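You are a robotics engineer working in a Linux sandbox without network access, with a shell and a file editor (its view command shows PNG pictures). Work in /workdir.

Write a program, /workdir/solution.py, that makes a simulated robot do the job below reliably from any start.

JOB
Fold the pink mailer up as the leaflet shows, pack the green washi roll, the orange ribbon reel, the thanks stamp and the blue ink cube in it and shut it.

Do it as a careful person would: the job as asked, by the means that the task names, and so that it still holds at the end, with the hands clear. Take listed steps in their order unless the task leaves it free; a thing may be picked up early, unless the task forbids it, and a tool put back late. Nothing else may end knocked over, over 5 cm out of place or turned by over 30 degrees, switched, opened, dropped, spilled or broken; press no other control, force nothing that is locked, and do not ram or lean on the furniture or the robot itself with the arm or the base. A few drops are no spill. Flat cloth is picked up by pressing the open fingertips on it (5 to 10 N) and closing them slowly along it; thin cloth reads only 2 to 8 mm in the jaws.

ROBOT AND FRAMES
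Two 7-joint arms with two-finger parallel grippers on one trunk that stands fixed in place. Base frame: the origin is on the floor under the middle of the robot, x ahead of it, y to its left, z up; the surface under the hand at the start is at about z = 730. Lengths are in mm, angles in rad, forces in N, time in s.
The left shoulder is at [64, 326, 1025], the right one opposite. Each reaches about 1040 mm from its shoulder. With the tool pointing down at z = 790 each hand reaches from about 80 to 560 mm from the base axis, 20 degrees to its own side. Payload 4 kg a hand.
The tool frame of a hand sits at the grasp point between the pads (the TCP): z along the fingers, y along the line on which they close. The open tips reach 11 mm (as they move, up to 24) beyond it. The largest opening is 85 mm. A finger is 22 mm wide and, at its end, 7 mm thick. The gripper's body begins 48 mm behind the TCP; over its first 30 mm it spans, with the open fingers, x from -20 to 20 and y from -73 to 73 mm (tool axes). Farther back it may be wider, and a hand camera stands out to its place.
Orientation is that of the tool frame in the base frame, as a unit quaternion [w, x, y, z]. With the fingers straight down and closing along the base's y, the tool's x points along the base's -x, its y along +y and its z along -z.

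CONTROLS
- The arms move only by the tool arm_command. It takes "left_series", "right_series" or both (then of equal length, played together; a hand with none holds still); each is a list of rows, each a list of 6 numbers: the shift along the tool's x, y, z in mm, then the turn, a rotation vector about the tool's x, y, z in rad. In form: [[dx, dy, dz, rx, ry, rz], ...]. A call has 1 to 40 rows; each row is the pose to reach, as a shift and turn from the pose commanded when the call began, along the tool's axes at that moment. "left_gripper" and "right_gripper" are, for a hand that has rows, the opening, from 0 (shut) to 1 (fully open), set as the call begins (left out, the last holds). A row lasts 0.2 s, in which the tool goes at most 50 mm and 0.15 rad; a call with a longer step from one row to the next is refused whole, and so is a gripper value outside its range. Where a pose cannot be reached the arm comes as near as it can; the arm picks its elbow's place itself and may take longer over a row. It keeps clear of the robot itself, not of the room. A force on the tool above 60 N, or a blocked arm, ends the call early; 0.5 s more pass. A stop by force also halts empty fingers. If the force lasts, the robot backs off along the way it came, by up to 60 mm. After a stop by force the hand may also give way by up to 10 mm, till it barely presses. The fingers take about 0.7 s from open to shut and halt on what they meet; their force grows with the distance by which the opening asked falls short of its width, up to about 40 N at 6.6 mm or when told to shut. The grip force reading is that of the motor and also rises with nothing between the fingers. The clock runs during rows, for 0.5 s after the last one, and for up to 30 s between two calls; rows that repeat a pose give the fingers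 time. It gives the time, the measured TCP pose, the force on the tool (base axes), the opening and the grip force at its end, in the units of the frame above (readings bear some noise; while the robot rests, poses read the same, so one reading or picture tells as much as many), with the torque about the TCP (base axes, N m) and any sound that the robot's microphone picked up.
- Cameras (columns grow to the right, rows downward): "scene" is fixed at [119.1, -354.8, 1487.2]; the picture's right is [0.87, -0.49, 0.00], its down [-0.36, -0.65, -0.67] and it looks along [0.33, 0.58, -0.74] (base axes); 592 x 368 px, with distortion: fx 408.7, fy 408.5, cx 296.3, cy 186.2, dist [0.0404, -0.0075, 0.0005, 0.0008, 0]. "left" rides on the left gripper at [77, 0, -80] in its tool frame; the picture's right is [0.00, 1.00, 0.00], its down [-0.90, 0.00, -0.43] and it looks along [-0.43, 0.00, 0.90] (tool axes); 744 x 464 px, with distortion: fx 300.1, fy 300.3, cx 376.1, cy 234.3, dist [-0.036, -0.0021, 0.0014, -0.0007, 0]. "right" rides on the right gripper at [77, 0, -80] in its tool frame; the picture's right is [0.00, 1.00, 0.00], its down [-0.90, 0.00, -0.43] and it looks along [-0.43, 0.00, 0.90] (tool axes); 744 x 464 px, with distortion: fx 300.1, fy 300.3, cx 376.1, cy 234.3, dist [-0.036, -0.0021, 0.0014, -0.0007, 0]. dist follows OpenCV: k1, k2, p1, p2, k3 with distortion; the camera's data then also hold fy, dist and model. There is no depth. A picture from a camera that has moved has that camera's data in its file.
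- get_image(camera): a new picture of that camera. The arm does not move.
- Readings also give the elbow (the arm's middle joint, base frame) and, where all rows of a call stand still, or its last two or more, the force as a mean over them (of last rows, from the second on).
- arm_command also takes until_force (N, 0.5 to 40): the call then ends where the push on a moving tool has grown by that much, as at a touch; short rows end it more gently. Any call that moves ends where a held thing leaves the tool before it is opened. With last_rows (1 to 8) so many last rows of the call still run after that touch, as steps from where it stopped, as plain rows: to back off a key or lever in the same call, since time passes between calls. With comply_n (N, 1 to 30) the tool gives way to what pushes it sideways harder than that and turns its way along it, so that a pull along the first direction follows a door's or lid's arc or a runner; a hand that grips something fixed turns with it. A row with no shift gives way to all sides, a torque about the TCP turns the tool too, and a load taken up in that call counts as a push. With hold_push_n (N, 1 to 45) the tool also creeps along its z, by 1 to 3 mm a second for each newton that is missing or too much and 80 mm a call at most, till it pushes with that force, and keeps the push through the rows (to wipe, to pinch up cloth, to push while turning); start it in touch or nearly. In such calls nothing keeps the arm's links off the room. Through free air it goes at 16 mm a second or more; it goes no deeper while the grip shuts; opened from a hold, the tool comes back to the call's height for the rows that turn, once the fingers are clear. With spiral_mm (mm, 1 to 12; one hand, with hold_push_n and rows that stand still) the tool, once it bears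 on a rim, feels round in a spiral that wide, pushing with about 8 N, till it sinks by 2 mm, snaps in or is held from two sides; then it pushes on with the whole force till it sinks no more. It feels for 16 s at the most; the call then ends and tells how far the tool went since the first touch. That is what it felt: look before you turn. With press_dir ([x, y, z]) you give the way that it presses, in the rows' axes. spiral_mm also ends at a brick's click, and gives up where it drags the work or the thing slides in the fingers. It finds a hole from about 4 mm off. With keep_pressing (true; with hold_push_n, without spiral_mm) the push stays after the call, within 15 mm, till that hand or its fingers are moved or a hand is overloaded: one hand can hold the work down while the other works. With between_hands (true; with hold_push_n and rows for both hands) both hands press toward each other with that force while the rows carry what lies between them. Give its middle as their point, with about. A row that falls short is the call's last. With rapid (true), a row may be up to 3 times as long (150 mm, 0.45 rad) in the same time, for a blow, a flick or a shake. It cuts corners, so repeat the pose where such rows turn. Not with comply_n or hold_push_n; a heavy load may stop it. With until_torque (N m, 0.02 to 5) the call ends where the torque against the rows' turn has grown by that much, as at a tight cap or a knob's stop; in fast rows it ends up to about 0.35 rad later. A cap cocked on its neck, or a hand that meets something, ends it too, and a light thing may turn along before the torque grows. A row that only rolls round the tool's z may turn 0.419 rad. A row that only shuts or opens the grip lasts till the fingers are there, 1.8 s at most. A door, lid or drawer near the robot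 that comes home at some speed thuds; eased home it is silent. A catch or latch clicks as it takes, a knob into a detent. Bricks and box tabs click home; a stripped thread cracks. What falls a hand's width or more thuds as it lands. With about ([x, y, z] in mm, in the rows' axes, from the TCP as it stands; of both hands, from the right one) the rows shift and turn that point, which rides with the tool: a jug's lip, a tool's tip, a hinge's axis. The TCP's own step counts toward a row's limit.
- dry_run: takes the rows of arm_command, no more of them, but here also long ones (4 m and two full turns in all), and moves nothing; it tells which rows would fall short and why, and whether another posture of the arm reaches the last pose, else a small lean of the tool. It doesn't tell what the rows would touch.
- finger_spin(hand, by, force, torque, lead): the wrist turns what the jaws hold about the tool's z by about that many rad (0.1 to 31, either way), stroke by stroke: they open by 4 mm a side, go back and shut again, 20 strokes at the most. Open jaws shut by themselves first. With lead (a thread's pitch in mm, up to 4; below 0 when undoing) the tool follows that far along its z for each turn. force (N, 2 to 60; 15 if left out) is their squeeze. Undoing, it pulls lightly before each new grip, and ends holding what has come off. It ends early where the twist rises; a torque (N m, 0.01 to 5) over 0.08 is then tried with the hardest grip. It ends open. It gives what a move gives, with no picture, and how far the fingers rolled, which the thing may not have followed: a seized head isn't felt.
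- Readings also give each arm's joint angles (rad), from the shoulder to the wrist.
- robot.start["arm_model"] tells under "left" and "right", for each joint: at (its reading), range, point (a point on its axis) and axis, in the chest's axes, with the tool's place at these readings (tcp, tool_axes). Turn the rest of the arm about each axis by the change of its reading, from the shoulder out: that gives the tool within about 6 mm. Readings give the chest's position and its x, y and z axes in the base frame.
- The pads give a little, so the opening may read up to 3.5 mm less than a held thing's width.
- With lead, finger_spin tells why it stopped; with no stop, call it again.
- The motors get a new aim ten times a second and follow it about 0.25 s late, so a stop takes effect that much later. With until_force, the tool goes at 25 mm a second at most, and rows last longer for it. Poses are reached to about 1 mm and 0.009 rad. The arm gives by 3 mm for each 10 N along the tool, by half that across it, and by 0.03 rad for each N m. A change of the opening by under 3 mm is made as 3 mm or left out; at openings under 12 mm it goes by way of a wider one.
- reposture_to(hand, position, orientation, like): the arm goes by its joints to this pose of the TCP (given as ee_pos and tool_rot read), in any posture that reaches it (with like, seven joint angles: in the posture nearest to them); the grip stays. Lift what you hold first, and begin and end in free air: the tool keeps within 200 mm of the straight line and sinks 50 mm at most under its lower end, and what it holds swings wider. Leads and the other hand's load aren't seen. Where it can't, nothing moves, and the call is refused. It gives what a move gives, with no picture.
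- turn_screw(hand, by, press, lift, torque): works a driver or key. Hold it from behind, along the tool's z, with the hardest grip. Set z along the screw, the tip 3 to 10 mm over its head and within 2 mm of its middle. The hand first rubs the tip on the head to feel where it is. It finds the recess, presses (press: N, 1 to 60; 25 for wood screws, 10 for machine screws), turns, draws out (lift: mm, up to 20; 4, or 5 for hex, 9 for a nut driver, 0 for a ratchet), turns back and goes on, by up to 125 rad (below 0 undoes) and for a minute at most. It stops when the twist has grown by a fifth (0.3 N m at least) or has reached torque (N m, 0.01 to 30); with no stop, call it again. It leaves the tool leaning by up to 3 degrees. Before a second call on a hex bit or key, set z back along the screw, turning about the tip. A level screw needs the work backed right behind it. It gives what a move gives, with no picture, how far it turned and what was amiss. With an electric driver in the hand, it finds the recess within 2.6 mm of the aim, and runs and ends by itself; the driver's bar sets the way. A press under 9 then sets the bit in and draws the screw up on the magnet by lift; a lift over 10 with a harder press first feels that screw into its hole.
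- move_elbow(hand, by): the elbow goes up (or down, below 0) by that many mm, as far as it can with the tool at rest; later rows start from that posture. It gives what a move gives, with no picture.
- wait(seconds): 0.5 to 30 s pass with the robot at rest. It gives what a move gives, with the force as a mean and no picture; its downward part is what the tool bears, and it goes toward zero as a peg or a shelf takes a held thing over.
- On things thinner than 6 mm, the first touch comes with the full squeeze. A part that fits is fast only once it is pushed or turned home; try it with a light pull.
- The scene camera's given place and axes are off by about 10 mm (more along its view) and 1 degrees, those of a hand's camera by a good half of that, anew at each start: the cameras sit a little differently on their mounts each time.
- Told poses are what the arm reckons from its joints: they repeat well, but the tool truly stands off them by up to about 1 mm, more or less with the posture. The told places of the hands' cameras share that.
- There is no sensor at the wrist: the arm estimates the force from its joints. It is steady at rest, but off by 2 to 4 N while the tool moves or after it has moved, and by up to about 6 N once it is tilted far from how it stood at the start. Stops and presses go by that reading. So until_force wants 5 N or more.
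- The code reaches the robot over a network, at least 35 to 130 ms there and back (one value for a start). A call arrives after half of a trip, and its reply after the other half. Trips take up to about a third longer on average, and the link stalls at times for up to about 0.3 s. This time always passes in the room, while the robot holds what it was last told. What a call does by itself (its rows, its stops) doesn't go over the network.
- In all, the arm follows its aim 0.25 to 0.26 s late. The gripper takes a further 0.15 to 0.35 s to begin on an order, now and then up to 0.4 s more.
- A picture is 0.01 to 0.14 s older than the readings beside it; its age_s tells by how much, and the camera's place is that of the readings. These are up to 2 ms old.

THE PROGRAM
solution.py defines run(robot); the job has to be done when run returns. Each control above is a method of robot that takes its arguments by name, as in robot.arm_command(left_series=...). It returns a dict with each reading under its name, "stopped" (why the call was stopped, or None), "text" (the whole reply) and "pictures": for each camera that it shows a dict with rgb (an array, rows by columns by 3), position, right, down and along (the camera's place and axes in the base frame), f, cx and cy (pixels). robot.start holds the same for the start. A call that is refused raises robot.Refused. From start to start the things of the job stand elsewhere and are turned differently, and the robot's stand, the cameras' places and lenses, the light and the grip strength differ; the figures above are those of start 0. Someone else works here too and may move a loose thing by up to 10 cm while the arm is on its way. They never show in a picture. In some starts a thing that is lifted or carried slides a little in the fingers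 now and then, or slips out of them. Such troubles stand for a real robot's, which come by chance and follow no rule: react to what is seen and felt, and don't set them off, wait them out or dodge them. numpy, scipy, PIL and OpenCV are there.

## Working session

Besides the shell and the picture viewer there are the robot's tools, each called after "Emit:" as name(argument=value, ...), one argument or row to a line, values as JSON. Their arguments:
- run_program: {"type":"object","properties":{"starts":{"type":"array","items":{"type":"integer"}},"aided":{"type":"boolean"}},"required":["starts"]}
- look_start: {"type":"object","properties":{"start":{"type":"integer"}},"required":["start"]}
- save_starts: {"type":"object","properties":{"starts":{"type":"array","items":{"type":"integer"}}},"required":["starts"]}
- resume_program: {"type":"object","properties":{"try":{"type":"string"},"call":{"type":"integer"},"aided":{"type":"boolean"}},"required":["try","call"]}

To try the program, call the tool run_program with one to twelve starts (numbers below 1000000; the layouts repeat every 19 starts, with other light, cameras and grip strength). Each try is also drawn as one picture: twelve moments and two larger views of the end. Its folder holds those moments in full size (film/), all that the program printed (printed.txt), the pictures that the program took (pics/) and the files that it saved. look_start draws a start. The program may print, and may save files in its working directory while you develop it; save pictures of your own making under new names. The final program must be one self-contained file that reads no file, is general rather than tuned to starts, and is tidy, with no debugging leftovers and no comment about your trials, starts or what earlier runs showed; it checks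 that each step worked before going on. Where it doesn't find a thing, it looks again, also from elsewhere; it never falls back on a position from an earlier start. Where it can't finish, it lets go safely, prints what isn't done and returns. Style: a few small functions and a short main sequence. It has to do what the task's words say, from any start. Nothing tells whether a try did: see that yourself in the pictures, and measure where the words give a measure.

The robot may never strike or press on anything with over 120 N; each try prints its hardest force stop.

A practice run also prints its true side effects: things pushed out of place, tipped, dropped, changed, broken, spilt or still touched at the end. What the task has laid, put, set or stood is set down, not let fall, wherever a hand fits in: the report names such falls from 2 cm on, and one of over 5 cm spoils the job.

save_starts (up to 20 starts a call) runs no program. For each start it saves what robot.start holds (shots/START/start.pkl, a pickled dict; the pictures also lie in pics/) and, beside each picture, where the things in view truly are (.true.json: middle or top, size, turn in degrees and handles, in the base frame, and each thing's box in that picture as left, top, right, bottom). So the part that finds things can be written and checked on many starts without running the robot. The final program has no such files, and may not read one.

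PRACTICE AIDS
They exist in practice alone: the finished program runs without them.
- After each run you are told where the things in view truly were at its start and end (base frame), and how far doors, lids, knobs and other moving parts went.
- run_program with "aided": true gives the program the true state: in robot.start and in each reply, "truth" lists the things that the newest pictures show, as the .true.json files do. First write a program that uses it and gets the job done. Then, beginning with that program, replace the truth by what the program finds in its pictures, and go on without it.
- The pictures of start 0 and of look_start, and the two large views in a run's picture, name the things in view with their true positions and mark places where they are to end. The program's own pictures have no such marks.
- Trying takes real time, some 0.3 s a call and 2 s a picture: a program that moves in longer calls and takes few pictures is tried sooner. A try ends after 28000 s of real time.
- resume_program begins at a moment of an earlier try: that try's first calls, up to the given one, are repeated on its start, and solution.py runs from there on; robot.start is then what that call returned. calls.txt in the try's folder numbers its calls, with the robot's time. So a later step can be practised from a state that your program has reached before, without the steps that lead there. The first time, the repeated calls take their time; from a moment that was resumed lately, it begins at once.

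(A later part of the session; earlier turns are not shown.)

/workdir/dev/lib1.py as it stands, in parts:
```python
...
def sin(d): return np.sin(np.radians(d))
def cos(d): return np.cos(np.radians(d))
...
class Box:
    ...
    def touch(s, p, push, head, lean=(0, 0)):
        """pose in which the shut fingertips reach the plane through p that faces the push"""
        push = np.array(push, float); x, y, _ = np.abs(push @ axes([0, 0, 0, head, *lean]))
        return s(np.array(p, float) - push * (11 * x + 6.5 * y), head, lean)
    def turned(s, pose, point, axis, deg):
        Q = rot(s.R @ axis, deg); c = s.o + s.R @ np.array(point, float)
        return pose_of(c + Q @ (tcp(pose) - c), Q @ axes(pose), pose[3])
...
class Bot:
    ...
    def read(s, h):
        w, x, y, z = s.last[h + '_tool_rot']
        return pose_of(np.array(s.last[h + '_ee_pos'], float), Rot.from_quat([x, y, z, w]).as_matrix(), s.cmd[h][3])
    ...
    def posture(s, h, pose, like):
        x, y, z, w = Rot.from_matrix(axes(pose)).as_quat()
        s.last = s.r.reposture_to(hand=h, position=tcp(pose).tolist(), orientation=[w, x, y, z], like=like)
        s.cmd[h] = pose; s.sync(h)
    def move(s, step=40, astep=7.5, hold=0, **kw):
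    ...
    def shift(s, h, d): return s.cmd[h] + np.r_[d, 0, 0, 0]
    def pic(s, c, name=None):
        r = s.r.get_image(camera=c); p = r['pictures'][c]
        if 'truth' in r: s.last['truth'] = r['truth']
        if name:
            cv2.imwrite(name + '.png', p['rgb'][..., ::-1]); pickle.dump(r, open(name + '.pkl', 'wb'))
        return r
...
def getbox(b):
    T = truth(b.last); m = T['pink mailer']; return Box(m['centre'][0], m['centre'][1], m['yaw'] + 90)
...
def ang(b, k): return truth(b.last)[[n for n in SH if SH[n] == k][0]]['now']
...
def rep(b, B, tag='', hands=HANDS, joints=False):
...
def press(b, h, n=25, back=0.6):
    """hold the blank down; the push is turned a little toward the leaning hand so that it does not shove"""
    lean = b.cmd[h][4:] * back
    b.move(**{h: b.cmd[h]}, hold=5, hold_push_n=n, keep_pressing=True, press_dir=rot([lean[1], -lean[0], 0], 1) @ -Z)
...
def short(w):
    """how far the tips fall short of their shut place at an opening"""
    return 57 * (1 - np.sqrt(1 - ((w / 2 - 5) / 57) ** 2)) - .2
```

View /workdir/runs/019_start9/film.png

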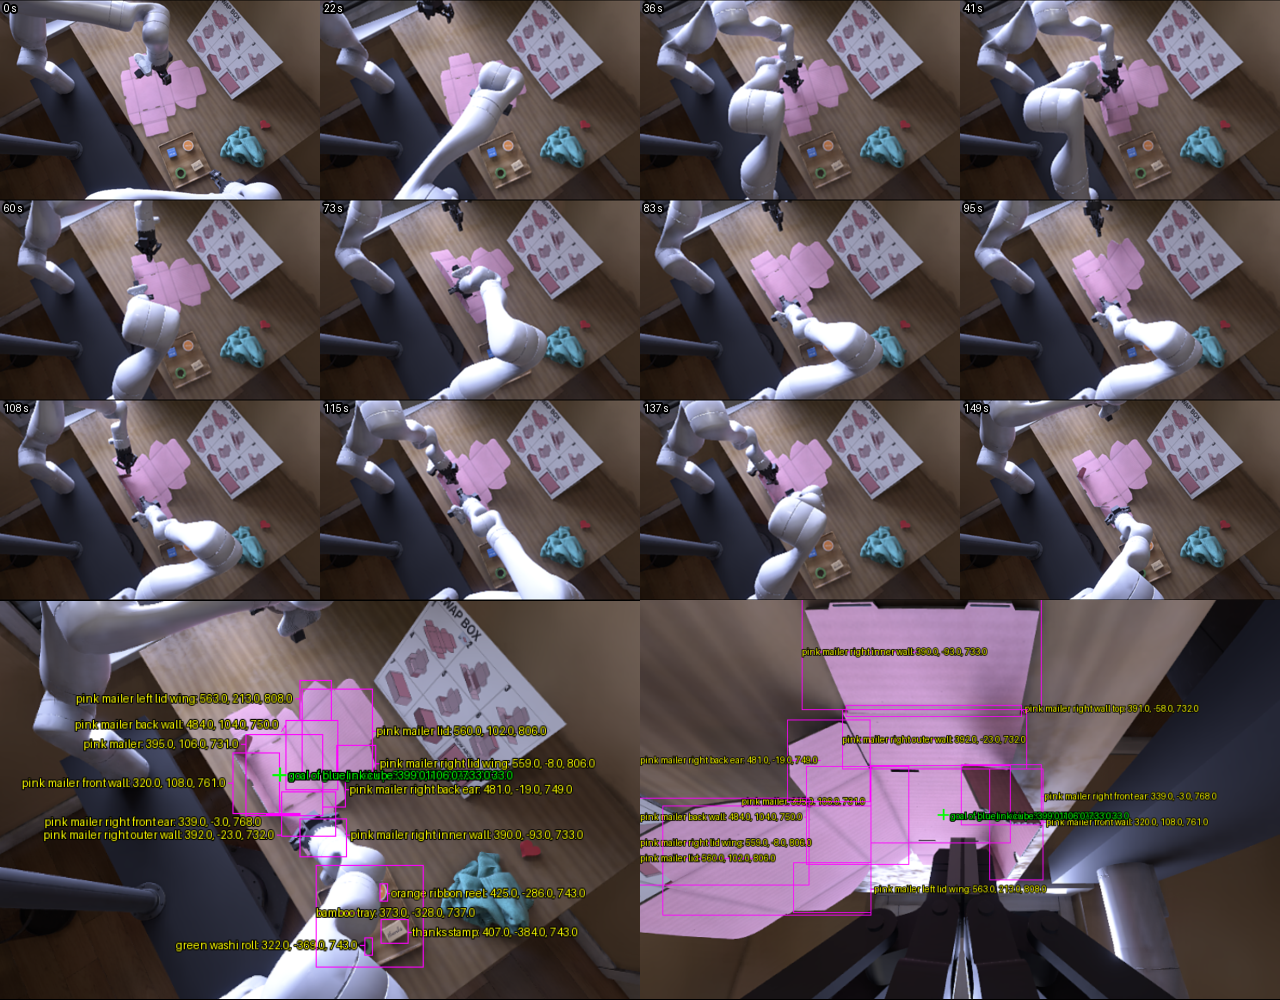

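```bash
cd /workdir && cat dev/lib1.py && echo ------------- && cat dev/st.py && echo ------------- && cat dev/e1.py && cat dev/p.sh
```

```text
import numpy as np, cv2, pickle
from scipy.spatial.transform import Rotation as Rot
np.set_printoptions(precision=1, suppress=True, linewidth=200)
X, Y, Z = np.eye(3)
TIP = 24.0
HANDS = ('left', 'right')
DOWN = np.diag([-1.0, 1, -1])
def rot(axis, deg): return Rot.from_rotvec(np.array(axis, float) * np.radians(deg)).as_matrix()
def sin(d): return np.sin(np.radians(d))
def cos(d): return np.cos(np.radians(d))
def axes(pose):
    """pose = tip x, y, z, camera heading, lean toward x, lean toward y (deg)"""
    return rot([-pose[5], pose[4], 0], 1) @ rot(Z, pose[3] - 180) @ DOWN
def tcp(pose): return pose[:3] - TIP * axes(pose)[:, 2]
def pose_of(p, R, near):
    up = -R[:, 2]; s = np.hypot(up[0], up[1])
    lean = up[:2] / max(s, 1e-9) * np.degrees(np.arctan2(s, up[2]))
    cam = rot([-lean[1], lean[0], 0], -1) @ R[:, 0]
    head = np.degrees(np.arctan2(cam[1], cam[0]))
    return np.r_[p + TIP * R[:, 2], near + (head - near + 180) % 360 - 180, lean]
class Box:
    def __init__(s, x, y, yaw): s.o = np.array([x, y, 730.]); s.yaw = yaw; s.R = rot(Z, yaw)
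    def __call__(s, p, head, lean=(0, 0), off=(0, 0, 0)):
        pose = np.r_[s.o + s.R @ np.array(p, float), head + s.yaw, s.R[:2, :2] @ np.array(lean, float)]
        pose[:3] -= axes(pose) @ np.array(off, float)
        return pose
    def touch(s, p, push, head, lean=(0, 0)):
        """pose in which the shut fingertips reach the plane through p that faces the push"""
        push = np.array(push, float); x, y, _ = np.abs(push @ axes([0, 0, 0, head, *lean]))
        return s(np.array(p, float) - push * (11 * x + 6.5 * y), head, lean)
    def turned(s, pose, point, axis, deg):
        Q = rot(s.R @ axis, deg); c = s.o + s.R @ np.array(point, float)
        return pose_of(c + Q @ (tcp(pose) - c), Q @ axes(pose), pose[3])
    def inv(s, p): return s.R.T @ (np.array(p, float) - s.o)
class Bot:
    def __init__(s, robot):
        s.r = robot; s.last = robot.start; s.cmd = {}; s.unsure = set()
        for h in HANDS:
            s.cmd[h] = np.array([0, 0, 0, 45 + np.degrees(s.last[h + '_joint angles'][6]) * .8, 0, 0]); s.sync(h)
    def read(s, h):
        w, x, y, z = s.last[h + '_tool_rot']
        return pose_of(np.array(s.last[h + '_ee_pos'], float), Rot.from_quat([x, y, z, w]).as_matrix(), s.cmd[h][3])
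    def sync(s, h, loaded=False):
        s.cmd[h] = s.read(h)
        if loaded: s.cmd[h][:3] -= s.force(h) / [2, 2, 3]
    def force(s, h): return np.array(s.last[h + '_ft_force'], float)
    def posture(s, h, pose, like):
        x, y, z, w = Rot.from_matrix(axes(pose)).as_quat()
        s.last = s.r.reposture_to(hand=h, position=tcp(pose).tolist(), orientation=[w, x, y, z], like=like)
        s.cmd[h] = pose; s.sync(h)
    def move(s, step=40, astep=7.5, hold=0, **kw):
        way = {h: np.atleast_2d(np.array(kw.pop(h), float)) for h in HANDS if h in kw}
        rows = {h: [s.cmd[h]] for h in way}
        for k in range(max(len(w) for w in way.values())):
            ends = {h: (rows[h][-1], w[min(k, len(w) - 1)]) for h, w in way.items()}
            n = 1
            for a, b in ends.values():
                turn = np.linalg.norm(b[4:] - a[4:]); roll = abs(b[3] - a[3])
                n = max(n, (np.linalg.norm(b[:3] - a[:3]) + .42 * turn) / step, np.hypot(turn, roll) / astep)
            n = int(np.ceil(n - 1e-6))
            for h, (a, b) in ends.items(): rows[h] += [a + (b - a) * i / n for i in range(1, n + 1)]
        for h in way: rows[h] = rows[h][1:] + [rows[h][-1]] * hold
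        for i0 in range(0, len(next(iter(rows.values()))), 40):
            a = dict(kw)
            for h in way:
                p0, R0 = tcp(s.cmd[h]), axes(s.cmd[h])
                a[h + '_series'] = [np.r_[R0.T @ (tcp(q) - p0), Rot.from_matrix(R0.T @ axes(q)).as_rotvec()].tolist() for q in rows[h][i0:i0 + 40]]
                if 'press_dir' in kw: a['press_dir'] = (R0.T @ kw['press_dir']).tolist()
            s.last = s.r.arm_command(**a)
            for h in way: s.cmd[h] = rows[h][i0:i0 + 40][-1]
            extra = [l for l in s.last['text'].split('\n') if not l.startswith(('left_', 'right_', 'chest', 'clock', 'stops so far')) and 'joints allow' not in l]
            if extra: print('  TEXT', extra)
            if s.last['stopped'] or 'out of reach' in s.last['text']:
                print('STOPPED', s.last['stopped'])
                for h in (HANDS if 'measured one' in s.last['text'] else way): s.sync(h, True); s.unsure.add(h)
                return False
        for h in way:
            if 'hold_push_n' in kw: s.sync(h, True); s.unsure.add(h)
            elif h in s.unsure and np.linalg.norm(s.force(h)) < 6: s.sync(h); s.unsure.discard(h)
        return True
    def shift(s, h, d): return s.cmd[h] + np.r_[d, 0, 0, 0]
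    def pic(s, c, name=None):
        r = s.r.get_image(camera=c); p = r['pictures'][c]
        if 'truth' in r: s.last['truth'] = r['truth']
        if name:
            cv2.imwrite(name + '.png', p['rgb'][..., ::-1]); pickle.dump(r, open(name + '.pkl', 'wb'))
        return r
def truth(r): return {t['name'].replace('pink mailer ', ''): t for t in r['truth']}
def getbox(b):
    T = truth(b.last); m = T['pink mailer']; return Box(m['centre'][0], m['centre'][1], m['yaw'] + 90)
SH = {'front wall': 'F', 'back wall': 'B', 'lid': 'lid', 'tuck flap': 'tuck', 'left front ear': 'LFe', 'left back ear': 'LBe', 'right front ear': 'RFe', 'right back ear': 'RBe', 'left outer wall': 'Lo', 'left wall top': 'Lt', 'left inner wall': 'Li', 'right outer wall': 'Ro', 'right wall top': 'Rt', 'right inner wall': 'Ri', 'left lid wing': 'Lw', 'right lid wing': 'Rw'}
def ang(b, k): return truth(b.last)[[n for n in SH if SH[n] == k][0]]['now']
_prev = {}
def rep(b, B, tag='', hands=HANDS, joints=False):
    f = lambda v: ','.join(f'{x:.0f}' for x in v)
    r = b.last; t = truth(r); s = f"[{tag}] t={r['clock']:.0f} "
    for h in hands:
        q = b.read(h)
        s += f"{h[0]}:({f(B.inv(q[:3]))}) e({f(B.R.T @ (q[:3] - b.cmd[h][:3]))}) F({f(B.R.T @ b.force(h))}) "
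        if r[h + '_gripper_width'] > 2: s += f"w{r[h + '_gripper_width']:.0f} "
        if joints: s += f"q{np.array(r[h + '_joint angles'])} "
    if 'pink mailer' in t: m = t['pink mailer']; s += f"| box({f(B.inv(m['centre']))}) y{m['yaw'] + 90 - B.yaw:.0f} t{m['tilt']} "
    for n in SH:
        if n in t and abs(t[n]['now'] - _prev.get(n, 0)) > 0.7: s += f"{SH[n]}={t[n]['now']:.0f} "; _prev[n] = t[n]['now']
    print(s)
_log = open('log.txt', 'w')
def print(*a):
    _log.write(' '.join(str(x) for x in a) + '\n'); _log.flush()
def press(b, h, n=25, back=0.6):
    """hold the blank down; the push is turned a little toward the leaning hand so that it does not shove"""
    lean = b.cmd[h][4:] * back
    b.move(**{h: b.cmd[h]}, hold=5, hold_push_n=n, keep_pressing=True, press_dir=rot([lean[1], -lean[0], 0], 1) @ -Z)
def release(b, h, up=30):
    b.move(**{h: b.shift(h, up * Z)})
def short(w):
    """how far the tips fall short of their shut place at an opening"""
    return 57 * (1 - np.sqrt(1 - ((w / 2 - 5) / 57) ** 2)) - .2
-------------
def hold(b,B,h,p,head,lean,n=28,back=0.2,high=150):
    b.move(**{h:[B([p[0],p[1],high],head,lean),B([p[0],p[1],30],head,lean),B([p[0],p[1],10],head,lean)],h+'_gripper':0})
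    press(b,h,n,back)
def edge_lift(b,B,h,hinge,out,r,head,push,top):
    """out: unit vector from the hinge to the free edge"""
    hinge=np.array(hinge,float); out=np.array(out,float); lean=-8*out[:2]
    P=lambda d,z:B.touch(hinge+out*d+z*Z,-out,head,lean)
    b.move(**{h:[P(r+8,15),P(r+8,3),P(r+8,-.7),P(r,-.7),P(r-4,-.7),P(r-8,-.7),P(r-8,-4)]})
    down=B.R@(-out*cos(20)-Z*sin(20))
    b.move(**{h:b.cmd[h]},hold=5,hold_push_n=push,press_dir=B.R@-out); rep(b,B,'pushed')
    b.cmd[h]=P(r,-4)
    if top<70: b.move(**{h:[P(r*cos(t),r*sin(t)) for t in np.arange(0,top+1,3)]},hold_push_n=push,press_dir=down)
    else:
        b.move(**{h:[P(r*cos(t),r*sin(t)) for t in np.arange(0,46,3)]},hold_push_n=push,press_dir=down); rep(b,B,'half'); b.cmd[h]=P(r*cos(45),r*sin(45))
        b.move(**{h:[P(r*cos(t),r*sin(t)) for t in np.arange(49,top+1,4)]},hold_push_n=push,press_dir=B.R@(-out*cos(65)-Z*sin(65)))
    rep(b,B,'lifted')
    b.move(**{h:[b.shift(h,B.R@(out*8+12*Z)),b.shift(h,B.R@(out*70+20*Z))]},step=20); rep(b,B,'off')
def front_wall(b):
    B=getbox(b)
    b.posture('left',np.array([450,330,980,45,0,0.]),[0,.4,0,1.5,0,1.3,1.0])
    if b.cmd['right'][3]<0: b.posture('right',np.array([420,-150,980,120,0,0.]),[0,.4,0,1.5,0,1.3,1.5])
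    H=lambda z:np.r_[B([32,-10,z],0)[:3],30,10,28]
    b.move(left=[H(100),H(10)],right=[B([-142,-30,120],90,(8,0)),B([-142,-30,30],90,(8,0))],left_gripper=0,right_gripper=0)
    press(b,'left',28,0); rep(b,B,'held')
    edge_lift(b,B,'right',(-64,-30,0),-X,62.5,90,17,57)
    B=getbox(b); t0=ang(b,'F')
    if t0<12: raise SystemExit
    P=lambda u,z:B.touch([u,-30,z],X,90,(-5,0))
    b.move(right=[P(-64-62.5*cos(t0)-16,max(62.5*sin(t0)-20,3))]+[P(-66-62.5*cos(t),max(62.5*sin(t)-20,3)) for t in np.arange(t0,91,7)]+[P(-55,42),P(-64+42*np.tan(np.radians(25))+1,42)]); rep(b,B,'over')
    if TEST:
        p=b.cmd['right']
        b.move(right=P(-90,45),step=15); rep(b,B,'rest')
        b.move(right=p,step=10); b.last=b.r.wait(seconds=10); rep(b,B,'again')
    b.move(right=[P(-90,45),P(-85,100)],left=b.shift('left',120*Z)); rep(b,B,'rest')
def back_wall(b):
    B=getbox(b)
    G=lambda B,z:B([-64,-25,z],90,(0,-25))
    C=Box(max(B.o[0]-40,350),min(B.o[1]+55,305),0)
    b.move(right=[G(B,95),G(B,20)],right_gripper=0.55,left=[C([95,30,150],45,(12,25))]); 
    b.move(right=G(B,20),right_gripper=0,hold=3); rep(b,B,'grip')
    if ang(b,'F')<60: raise SystemExit
    b.move(right=[G(Box(C.o[0],C.o[1],B.yaw),20.5),G(C,20.5)],step=20,astep=4); rep(b,C,'dragged'); B=C
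    hold(b,B,'left',(95,30),45,(12,25)); rep(b,B,'held')
    def A(t):
        c=np.array([64-128*cos(t),0,128*sin(t)]); q=B.turned(G(B,20.5),[-64,0,0],Y,t*.55); q[:3]+=B.R@(c-[-64,0,0]); return q
    b.move(right=[A(t) for t in range(8,65,8)]); rep(b,B,'book',joints=True)
    b.move(right=[A(t) for t in (52,40,32)]); rep(b,B,'back')
    b.move(left=[b.shift('left',25*Z),B([150,200,150],0,(10,40))]); rep(b,B,'free')
    b.move(right=[A(t) for t in (24,16,8,0)]); rep(b,B,'laid')
    b.move(right=b.cmd['right'],right_gripper=0.55,hold=2); rep(b,B,'let go')
    b.move(right=b.shift('right',90*Z)); B=getbox(b); t0=ang(b,'B')
    if t0<12: raise SystemExit
    hold(b,B,'right',(-36,-70),180,(0,-42),high=110); rep(b,B,'held',joints=True)
    def S(t,out=0):
        k=np.clip((t-20)/60,0,1)
        return B([64+128*cos(t),112+out-35*np.clip((t-55)/35,0,1),max(128*sin(t),12)],0,(10+10*k,55-13*k))
    b.move(left=[S(t0-22,80),S(t0-22)]); rep(b,B,'under',joints=True)
    for ts in (np.linspace(t0-15,50,4),(60,70,80,90),(100,110),(115,)):
        b.move(left=[S(t) for t in ts]); rep(b,B,f'swing{ts[-1]}',['left'])
    b.move(left=[S(t) for t in (100,85,70)]+[B([130,190,120],0,(20,42))]); rep(b,B,'rest')
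def ears(b,s):
    B=getbox(b); h='left' if s>0 else 'right'
    head=90*s
    for e in (1,-1):
        def E(f,z=32,r=42):
            d=np.array([-e*sin(f),s*cos(f),0]); n=np.array([-e*cos(f),-s*sin(f),0])
            lean=(-12*min(max(f,0),90)/90*e,s*(45 if e>0 else 25))
            return B.touch(np.array([e*64,s*93.5,z])+r*d-1.5*n,n,head,lean)
        start=E(-30); start[:3]+=B.R@[0,s*8,0]
        out=start.copy(); out[:3]+=B.R@[0,s*(60 if e>0 else 0),70]
        b.move(**{h:[out,start]+[E(f) for f in range(-15,116,13)]}); rep(b,B,f'ear{s}{e}',joints=True)
        b.move(**{h:[E(95),E(70),B([e*20,s*170,110],head,(0,s*35))]}); rep(b,B,'rest',[])
def all_ears(b):
    ears(b,1)
    release(b,'right',120); B=getbox(b)
    hold(b,B,'left',(-10,25),150,(-8,20),20); rep(b,B,'held',joints=True)
    ears(b,-1)
    release(b,'left',120)
-------------
def run(robot):
    b=Bot(robot); B=getbox(b); t0=ang(b,'F')
    P=lambda u,z:B.touch([u,-60,z],X,90,(-5,0))
    def A(t):
        if t<=90: return P(-66-62.5*cos(t),max(62.5*sin(t)-20,3))
        return P(-64-42*cos(t)+1,42*sin(t))
    def go(t1,t2,st): 
        b.move(right=[A(t) for t in np.linspace(t1,t2,int(abs(t2-t1)/st)+2)])
        return f"{t2}:{ang(b,'F'):.1f}({(B.R.T@b.force('right'))[0]:.0f},{b.force('right')[2]:.0f}) "
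    def wait(s): b.last=b.r.wait(seconds=s); return f"w{s}:{ang(b,'F'):.1f} "
    b.move(right=P(-140,5))
    print(go(t0,116,7)+go(116,100,2)+go(100,85,2)+go(85,70,2)+go(70,50,2)+wait(2)+wait(5))
    print(go(50,90,7)+go(90,40,25)+wait(2))
    print(go(40,135,7)+go(135,100,3)+go(100,85,2)+go(85,70,2)+go(70,50,3)+wait(3))
    print(go(50,160,7)+go(160,110,4)+go(110,90,2)+go(90,60,3)+wait(3))
    print(go(60,110,7)+go(110,50,20)+wait(3))
#!/bin/bash
d=$(ls -d /workdir/runs/* | tail -1); echo $d; cut -c1-${2:-300} $d/log.txt | tail -${1:-100}
```

View /workdir/start0/pics/000_scene.png

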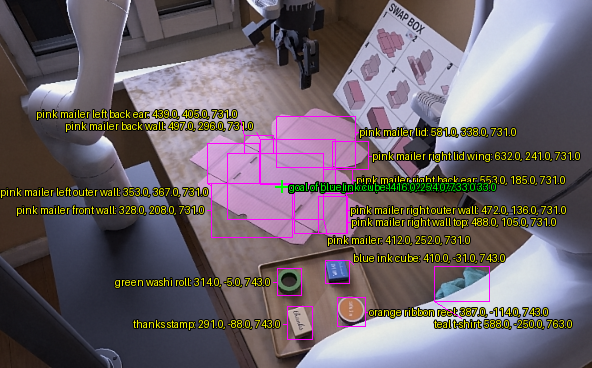

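Emit:
resume_program(
  try="runs/019_start0",
  call=7,
  aided=true,
)

```text
start 0: the program ran to its end; ended at 97 s after 25 calls; force stops 0; side effects: swap box is still touched; picture: runs/020_start0/film.png
truly, at the start (base frame, mm): pink mailer middle [412.0, 252.0, 731.0], turned -63.0 degrees; green washi roll middle [314.0, -5.0, 743.0], turned 75.0 degrees; pink mailer inside top [416.0, 254.0, 733.0], turned -63.0 degrees; orange ribbon reel middle [387.0, -114.0, 743.0], turned -125.0 degrees; thanks stamp middle [291.0, -88.0, 743.0], turned -99.0 degrees; blue ink cube middle [410.0, -31.0, 743.0], turned -111.0 degrees; pink mailer back wall middle [497.0, 296.0, 731.0], turned to -0.0 degrees (shut 90.0, open 0.0); teal t-shirt middle [588.0, -250.0, 763.0], its own corners (two of the hem, then the upper outer ends) [[509.0, -197.0, 732.0], [684.0, -177.0, 735.0], [655.0, -245.0, 731.0], [566.0, -253.0, 731.0]], the middle of its top edge [652.0, -267.0, 732.0], 18% lying open; pink mailer right back ear middle [553.0, 185.0, 731.0], turned to 0.0 degrees (shut 90.0, open 0.0); pink mailer lid middle [581.0, 338.0, 731.0], turned to -0.0 degrees (shut 90.0, open 0.0); pink mailer right outer wall middle [472.0, 136.0, 731.0], turned to 0.0 degrees (shut 90.0, open 0.0); pink mailer left back ear middle [439.0, 405.0, 731.0], turned to 0.0 degrees (shut 90.0, open 0.0); pink mailer left outer wall middle [353.0, 367.0, 731.0], turned to 0.0 degrees (shut 90.0, open 0.0); pink mailer front wall middle [328.0, 208.0, 731.0], turned to 0.0 degrees (shut 90.0, open 0.0); pink mailer right lid wing middle [632.0, 241.0, 731.0], turned to 0.0 degrees (shut 90.0, open 0.0); pink mailer right wall top middle [488.0, 105.0, 731.0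], turned to 0.0 degrees (shut 90.0, open 0.0)
truly, at the end (base frame, mm): pink mailer middle [419.0, 255.0, 731.0], turned -63.0 degrees; green washi roll middle [314.0, -5.0, 743.0], turned 75.0 degrees; pink mailer inside top [423.0, 257.0, 733.0], turned -63.0 degrees; orange ribbon reel middle [387.0, -114.0, 743.0], turned -125.0 degrees; thanks stamp middle [291.0, -88.0, 743.0], turned -99.0 degrees; blue ink cube middle [410.0, -31.0, 743.0], turned -111.0 degrees; pink mailer back wall middle [504.0, 299.0, 731.0], turned to 0.0 degrees (shut 90.0, open 0.0); pink mailer front wall middle [358.0, 223.0, 762.0], turned to 79.6 degrees (shut 90.0, open 0.0); pink mailer right front ear middle [409.0, 111.0, 760.0], turned to -11.8 degrees (shut 90.0, open 0.0); pink mailer right outer wall middle [479.0, 139.0, 732.0], turned to 0.1 degrees (shut 90.0, open 0.0); pink mailer right back ear middle [560.0, 189.0, 732.0], turned to 0.0 degrees (shut 90.0, open 0.0); pink mailer left outer wall middle [359.0, 370.0, 732.0], turned to 0.0 degrees (shut 90.0, open 0.0); pink mailer left back ear middle [446.0, 408.0, 732.0], turned to 0.1 degrees (shut 90.0, open 0.0); pink mailer lid middle [587.0, 342.0, 732.0], turned to 0.1 degrees (shut 90.0, open 0.0); pink mailer right wall top middle [495.0, 108.0, 732.0], turned to -0.0 degrees (shut 90.0, open 0.0); pink mailer left front ear middle [296.0, 329.0, 760.0], turned to -11.8 degrees (shut 90.0, open 0.0)
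truly, parts that move: pink mailer back wall turns from 90 (shut) to 0 (open) degrees: -0 at the start, -0 to 0.1 on the way, 0 at the end; pink mailer right back ear turns from 90 (shut) to 0 (open) degrees: 0 at the start, 0 to 0 on the way, 0 at the end; pink mailer lid turns from 90 (shut) to 0 (open) degrees: -0 at the start, -0 to 0.1 on the way, 0.1 at the end; pink mailer right outer wall turns from 90 (shut) to 0 (open) degrees: 0 at the start, 0 to 0.8 on the way, 0.1 at the end; pink mailer left back ear turns from 90 (shut) to 0 (open) degrees: 0 at the start, 0 to 0.1 on the way, 0.1 at the end; pink mailer left outer wall turns from 90 (shut) to 0 (open) degrees: 0 at the start, 0 to 0.1 on the way, 0 at the end; pink mailer front wall turns from 90 (shut) to 0 (open) degrees: 0 at the start, 0 to 145.7 on the way, 79.6 at the end; pink mailer right lid wing turns from 90 (shut) to 0 (open) degrees: 0 at the start, 0 to 0 on the way, 0 at the end
```

```bash
cd /workdir && dev/p.sh 40 600
```

```text
/workdir/runs/020_start0
116:117.4(-5,1) 100:104.4(1,0) 85:87.7(-0,-0) 70:73.2(1,-0) 50:60.3(1,1) w2:60.3 w5:60.3 
90:93.7(-2,0) 40:60.3(2,0) w2:60.3 
135:134.0(-5,2) 100:105.0(0,-2) 85:89.5(-1,0) 70:73.9(-0,0) 50:69.5(2,-0) w3:69.5 
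160:145.7(-15,18) 110:114.5(0,0) 90:95.5(1,-1) 60:79.6(2,-0) w3:79.6 
110:114.6(-2,2) 50:79.6(2,0) w3:79.6 
```

```bash
cd /workdir && for d in runs/01[3-9]*; do echo == $d; grep -h "F=" $d/log.txt 2>/dev/null | sed -E 's/ [lr]:\([^)]*\) e\([^)]*\) F\([^)]*\)//g; s/q\[[^]]*\]//g; s/\| box\([^)]*\)//' | cut -c1-70 | tr '\n' ';' | cut -c1-900; echo; done
```

```text
== runs/013_start17

== runs/014_start9
[lift] t=32  y1 t0 F=6 ;[held] t=78    y-18 t1 F=2 ;

== runs/015_start9

== runs/016_start9

== runs/017_start9
[lifted] t=37  y1 t0 F=53 ;[over] t=40  y0 t0 F=24 Ro=1 ;[dragged] t=63  y-21 t0 F=18 Ro=0 ;

== runs/018_start9

== runs/019_start0
[lifted] t=22  y0 t0 F=58 Ro=1 ;[off] t=24  y0 t0 F=25 ;[over] t=27  y0 t0 F=116 ;[rest] t=29  y1 t0 F=57 ;[grip] t=33  y0 t0 F=44 ;

== runs/019_start9
[lifted] t=36  y1 t0 F=58 Lo=1 ;[off] t=37  y1 t0 F=25 ;[over] t=41  y0 t0 F=116 ;[rest] t=42  y0 t0 F=72 ;[again] t=55  y0 t0 F=118 ;[rest] t=56  y1 t0 F=69 Lo=0 ;[grip] t=60 w3  y0 t0 F=90 ;[book] t=69  w3   y1 t62 F=63 B=62 Lo=2 ;[back] t=70 w3  y0 t32 F=76 B=31 Ro=2 ;[free] t=73 w3  y0 t31 F=76 ;[laid] t=75 w3  y0 t0 F=90 B=22 Lo=0 Ro=1 ;[let go] t=78 w47  y1 t0 F=69 ;[ear1-1] t=108    y-1 t0 F=73 LFe=112 ;[rest] t=109  y-1 t0 F=68 LFe=59 ;[ear-1-1] t=137    y1 t0 F=75 RFe=112 ;[rest] t=139  y1 t0 F=68 RFe=56 ;
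```

```bash
cd /workdir
cat > dev/st.py <<'EOF'
def hold(b,B,h,p,head,lean,n=28,back=0.2,high=150):
    b.move(**{h:[B([p[0],p[1],high],head,lean),B([p[0],p[1],30],head,lean),B([p[0],p[1],10],head,lean)],h+'_gripper':0})
    press(b,h,n,back)
def edge_lift(b,B,h,hinge,out,r,head,push,top):
    """out: unit vector from the hinge to the free edge"""
    hinge=np.array(hinge,float); out=np.array(out,float); lean=-8*out[:2]
    P=lambda d,z:B.touch(hinge+out*d+z*Z,-out,head,lean)
    b.move(**{h:[P(r+8,15),P(r+8,3),P(r+8,-.7),P(r,-.7),P(r-4,-.7),P(r-8,-.7),P(r-8,-4)]})
    b.move(**{h:b.cmd[h]},hold=5,hold_push_n=push,press_dir=B.R@-out); rep(b,B,'pushed')
    b.cmd[h]=P(r,-4)
    for t0,t1,d in top:
        b.move(**{h:[P(r*cos(t),r*sin(t)) for t in np.arange(t0,t1+1,3)]},hold_push_n=push,press_dir=B.R@(-out*cos(d)-Z*sin(d))); rep(b,B,f'lift{t1}',[h])
        p=b.cmd[h]; b.cmd[h]=P(r*cos(t1),r*sin(t1))
    b.cmd[h]=p
def front_wall(b):
    B=getbox(b)
    b.posture('left',np.array([450,330,980,45,0,0.]),[0,.4,0,1.5,0,1.3,1.0])
    if b.cmd['right'][3]<0: b.posture('right',np.array([420,-150,980,120,0,0.]),[0,.4,0,1.5,0,1.3,1.5])
    H=lambda z:np.r_[B([36,-10,z],0)[:3],30,10,28]
    b.move(left=[H(100),H(10)],right=[B([-142,-30,120],90,(8,0)),B([-142,-30,30],90,(8,0))],left_gripper=0,right_gripper=0)
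    press(b,'left',28,0); rep(b,B,'held')
    edge_lift(b,B,'right',(-64,-30,0),-X,62.5,90,17,[(0,57,20)])
    b.move(right=[b.shift('right',B.R@[-8,0,12]),b.shift('right',B.R@[-70,0,20])],step=20); rep(b,B,'off')
    B=getbox(b); t0=ang(b,'F')
    if t0<12: raise SystemExit
    P=lambda u,z:B.touch([u,-45,z],X,90,(-5,0))
    b.move(right=[P(-64-62.5*cos(t0)-16,max(62.5*sin(t0)-20,3))]+[P(-66-62.5*cos(t),max(62.5*sin(t)-20,3)) for t in np.arange(t0,91,7)]+[P(-63-42*cos(t),42*sin(t)) for t in range(100,131,10)]); rep(b,B,'over')
    b.move(right=[P(-60,45),P(-90,45),P(-85,100)],left=b.shift('left',120*Z)); rep(b,B,'rest')
def back_wall(b):
    B=getbox(b); t0=ang(b,'F')
    G=lambda B,z,u=-64:B([u,-45,z],90,(0,-30))
    C=Box(max(B.o[0]-65,350),min(B.o[1]+55,305),0)
    u=-64-35*cos(t0)
    b.move(right=[G(B,95,u),G(B,20,u)],right_gripper=0.7,left=[C([118,-10,190],0,(25,25))]); 
    b.move(right=G(B,20,u),right_gripper=0,hold=3); rep(b,B,'grip')
    if ang(b,'F')<80: raise SystemExit
    b.move(right=[G(Box(C.o[0],C.o[1],B.yaw),20.5),G(C,20.5)],step=20,astep=4); rep(b,C,'dragged'); B=C
    hold(b,B,'left',(116,-10),0,(25,25),high=100); rep(b,B,'held')
    def A(t,lean=None):
        c=np.array([64-128*cos(t),0,128*sin(t)]); q=B.turned(G(B,20.5),[-64,0,0],Y,t*.22 if lean is None else lean); q[:3]+=B.R@(c-[-64,0,0]); return q
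    b.move(right=[A(t) for t in range(8,81,8)]); rep(b,B,'book')
    b.move(right=[A(t) for t in (88,96,104)]); rep(b,B,'book')
    b.move(right=[A(t) for t in (110,115)]); rep(b,B,'book',joints=True); b.pic('scene','book')
    b.move(right=[A(t) for t in (104,92,80,68,58)]); rep(b,B,'back')
    b.move(left=[b.shift('left',25*Z),B([150,120,110],0,(15,30)),B([120,230,130],0,(10,40))]); rep(b,B,'free')
    b.move(right=[A(t) for t in (48,36,24,16,8,0)]); rep(b,B,'laid')
    b.move(right=[A(0,l) for l in (10,20,30,40)]); rep(b,B,'over',joints=True)
    b.move(right=[A(0,l) for l in (30,20,10,0)]); rep(b,B,'laid')
def ears(b,s,B=None):
    B=getbox(b); h='left' if s>0 else 'right'
    head=90*s
    for e in (1,-1):
        th=min(ang(b,'B' if e>0 else 'F')+8,90)
        a=np.array([e*cos(th),0,sin(th)]); w=np.array([-e*sin(th),0,cos(th)]); v=s*Y
        def E(f,t=26,r=40):
            d=v*cos(f)+w*sin(f); n=w*cos(f)-v*sin(f)
            k=np.clip(f/100,0,1)
            lean=(e*(10-20*k) if e>0 else 0,s*(42-20*k))
            p=np.array([e*64,s*93.5,0])+t*a+r*d-1.5*n
            n=n*[1,1,0]; return B.touch(p,n/np.linalg.norm(n),head,lean)
        start=E(0); start[:3]+=B.R@[e*30,0,0]
        out=start.copy(); out[:3]+=B.R@[0,s*(70 if e>0 else 20),75]
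        b.move(**{h:[out,start]}); rep(b,B,'behind',[h])
        b.move(**{h:[E(f) for f in range(0,61,15)]}); rep(b,B,'half',[h])
        b.move(**{h:[E(f) for f in range(75,136,15)]}); rep(b,B,f'ear{s}{e}',[h],joints=True)
        b.move(**{h:[E(110),E(80),B([e*20,s*170,110],head,(0,s*30))]}); rep(b,B,'rest',[])
def all_ears(b):
    ears(b,1)
    B=getbox(b)
    b.move(right=b.cmd['right'],right_gripper=0.55,hold=2); rep(b,B,'let go')
    b.move(right=[b.shift('right',[0,-30,90]),B([60,-200,130],-60,(0,-30))]); B=getbox(b)
    hold(b,B,'left',(0,25),90,(0,20),25); rep(b,B,'held',joints=True)
    b.move(right=B([100,-220,130],-90,(0,-30)),right_gripper=0)
    ears(b,-1); b.pic('scene','ears')
def side_wall(b,s):
    h='left' if s>0 else 'right'; B=getbox(b)
    b.move(**{h:[B([0,s*245,110],180,(0,-8*s)),B([0,s*245,30],180,(0,-8*s))],h+'_gripper':0})
    edge_lift(b,B,h,(0,s*165,0),s*Y,65,180,12,[(0,45,20),(48,84,65),(87,120,100)]); b.pic('scene','lifted')
    b.move(**{h:[b.shift(h,[0,0,25]),B([0,s*225,85],180)]}); rep(b,B,'off'); B=getbox(b)
def raise_outer(b,s):
    h='left' if s>0 else 'right'; B=getbox(b)
    P=lambda v,z:B([0,s*(v+12.5),z],180)
    b.move(**{h:[P(220,60),P(220,4),P(170,4)]}); rep(b,B,'push',[h])
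    for ts in ((12,20,28),(36,44,52),(60,70,80),(90,)):
        b.move(**{h:[P(98+67*cos(t)+2,max(67*sin(t)-20,4)) for t in ts]}); rep(b,B,f'outer{ts[-1]}',[h])
    b.pic('scene','outer')
    b.move(**{h:[P(130,45),P(190,50)]}); rep(b,B,'rest',[h])
def funnel(b,s):
    h='left' if s>0 else 'right'; B=getbox(b)
    def Q(v,z,lam,w=44): return B([0,s*(v-w/2*cos(lam)),z+w/2*sin(lam)],180,(0,s*lam),off=(0,0,-short(w)))
    b.move(**{h:[Q(200,75,45),Q(185,62,45)],h+'_gripper':44/85},hold=2); rep(b,B,'ready',joints=True)
    for q in ((150,48,45),(125,50,45),(101,48,45),(101,38,30),(101,30,15),(101,24,3)):
        b.move(**{h:Q(*q)},step=12,astep=4); rep(b,B,f'f{q}',[h])
        if q[1] in (50,38): b.pic('scene',f'f{q[1]}')
    for w in (32,20): b.move(**{h:Q(101,22,0,w),h+'_gripper':w/85},hold=2); rep(b,B,f'w{w}',[h])
    b.move(**{h:Q(100,22,0,10),h+'_gripper':0},hold=3); rep(b,B,'squeeze',[h]); b.pic('scene','squeeze')
    b.move(**{h:b.cmd[h],h+'_gripper':.4},hold=3); rep(b,B,'open',[h])
    b.move(**{h:b.shift(h,100*Z)}); rep(b,B,'up',[h]); b.pic('scene','side')
EOF
cat > dev/e1.py <<'EOF'
def run(robot):
    b=Bot(robot)
    front_wall(b); back_wall(b); all_ears(b)
EOF
cat dev/lib1.py dev/st.py dev/e1.py > solution.py; python3 -c "import ast;ast.parse(open('solution.py').read())"
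```

```text
(no output)
```

Emit:
run_program(
  starts=[0],
  aided=true,
)

```text
start 0: the program ran to its end; ended at 101 s after 45 calls; force stops 0; side effects: swap box is still touched; picture: runs/021_start0/film.png
truly, at the start (base frame, mm): pink mailer middle [412.0, 252.0, 731.0], turned -63.0 degrees; green washi roll middle [314.0, -5.0, 743.0], turned 75.0 degrees; pink mailer inside top [416.0, 254.0, 733.0], turned -63.0 degrees; orange ribbon reel middle [387.0, -114.0, 743.0], turned -125.0 degrees; thanks stamp middle [291.0, -88.0, 743.0], turned -99.0 degrees; blue ink cube middle [410.0, -31.0, 743.0], turned -111.0 degrees; pink mailer back wall middle [497.0, 296.0, 731.0], turned to -0.0 degrees (shut 90.0, open 0.0); teal t-shirt middle [588.0, -250.0, 763.0], its own corners (two of the hem, then the upper outer ends) [[509.0, -197.0, 732.0], [684.0, -177.0, 735.0], [655.0, -245.0, 731.0], [566.0, -253.0, 731.0]], the middle of its top edge [652.0, -267.0, 732.0], 18% lying open; pink mailer right back ear middle [553.0, 185.0, 731.0], turned to 0.0 degrees (shut 90.0, open 0.0); pink mailer lid middle [581.0, 338.0, 731.0], turned to -0.0 degrees (shut 90.0, open 0.0); pink mailer right outer wall middle [472.0, 136.0, 731.0], turned to 0.0 degrees (shut 90.0, open 0.0); pink mailer left back ear middle [439.0, 405.0, 731.0], turned to 0.0 degrees (shut 90.0, open 0.0); pink mailer left outer wall middle [353.0, 367.0, 731.0], turned to 0.0 degrees (shut 90.0, open 0.0); pink mailer front wall middle [328.0, 208.0, 731.0], turned to 0.0 degrees (shut 90.0, open 0.0); pink mailer right lid wing middle [632.0, 241.0, 731.0], turned to 0.0 degrees (shut 90.0, open 0.0); pink mailer right wall top middle [488.0, 105.0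, 731.0], turned to 0.0 degrees (shut 90.0, open 0.0)
truly, at the end (base frame, mm): pink mailer middle [368.0, 306.0, 731.0], turned -89.0 degrees; green washi roll middle [314.0, -5.0, 743.0], turned 75.0 degrees; pink mailer inside top [372.0, 306.0, 733.0], turned -89.0 degrees; orange ribbon reel middle [387.0, -114.0, 743.0], turned -125.0 degrees; thanks stamp middle [291.0, -88.0, 743.0], turned -99.0 degrees; blue ink cube middle [410.0, -31.0, 743.0], turned -111.0 degrees; pink mailer front wall middle [290.0, 304.0, 759.0], turned to 63.3 degrees (shut 90.0, open 0.0); pink mailer left front ear middle [311.0, 411.0, 770.0], turned to 66.6 degrees (shut 90.0, open 0.0); pink mailer back wall middle [454.0, 308.0, 754.0], turned to 44.8 degrees (shut 90.0, open 0.0); pink mailer left back ear middle [432.0, 414.0, 771.0], turned to 65.6 degrees (shut 90.0, open 0.0); pink mailer left outer wall middle [365.0, 436.0, 732.0], turned to 0.1 degrees (shut 90.0, open 0.0); pink mailer right front ear middle [316.0, 198.0, 770.0], turned to 65.8 degrees (shut 90.0, open 0.0); pink mailer right wall top middle [372.0, 141.0, 732.0], turned to 0.0 degrees (shut 90.0, open 0.0); pink mailer right inner wall middle [372.0, 107.0, 732.0], turned to 0.0 degrees (shut 90.0, open 0.0); pink mailer left wall top middle [364.0, 471.0, 732.0], turned to 0.0 degrees (shut 90.0, open 0.0); pink mailer right outer wall middle [371.0, 176.0, 732.0], turned to 0.1 degrees (shut 90.0, open 0.0)
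truly, parts that move: pink mailer back wall turns from 90 (shut) to 0 (open) degrees: -0 at the start, -0.1 to 111.1 on the way, 44.8 at the end; pink mailer right back ear turns from 90 (shut) to 0 (open) degrees: 0 at the start, 0 to 131.8 on the way, 68.8 at the end; pink mailer lid turns from 90 (shut) to 0 (open) degrees: -0 at the start, -0 to 4.3 on the way, 2.3 at the end; pink mailer right outer wall turns from 90 (shut) to 0 (open) degrees: 0 at the start, 0 to 0.4 on the way, 0.1 at the end; pink mailer left back ear turns from 90 (shut) to 0 (open) degrees: 0 at the start, 0 to 131 on the way, 65.6 at the end; pink mailer left outer wall turns from 90 (shut) to 0 (open) degrees: 0 at the start, 0 to 0.9 on the way, 0.1 at the end; pink mailer front wall turns from 90 (shut) to 0 (open) degrees: 0 at the start, 0 to 129.9 on the way, 63.3 at the end; pink mailer right lid wing turns from 90 (shut) to 0 (open) degrees: 0 at the start, 0 to 0.8 on the way, 0.8 at the end
```

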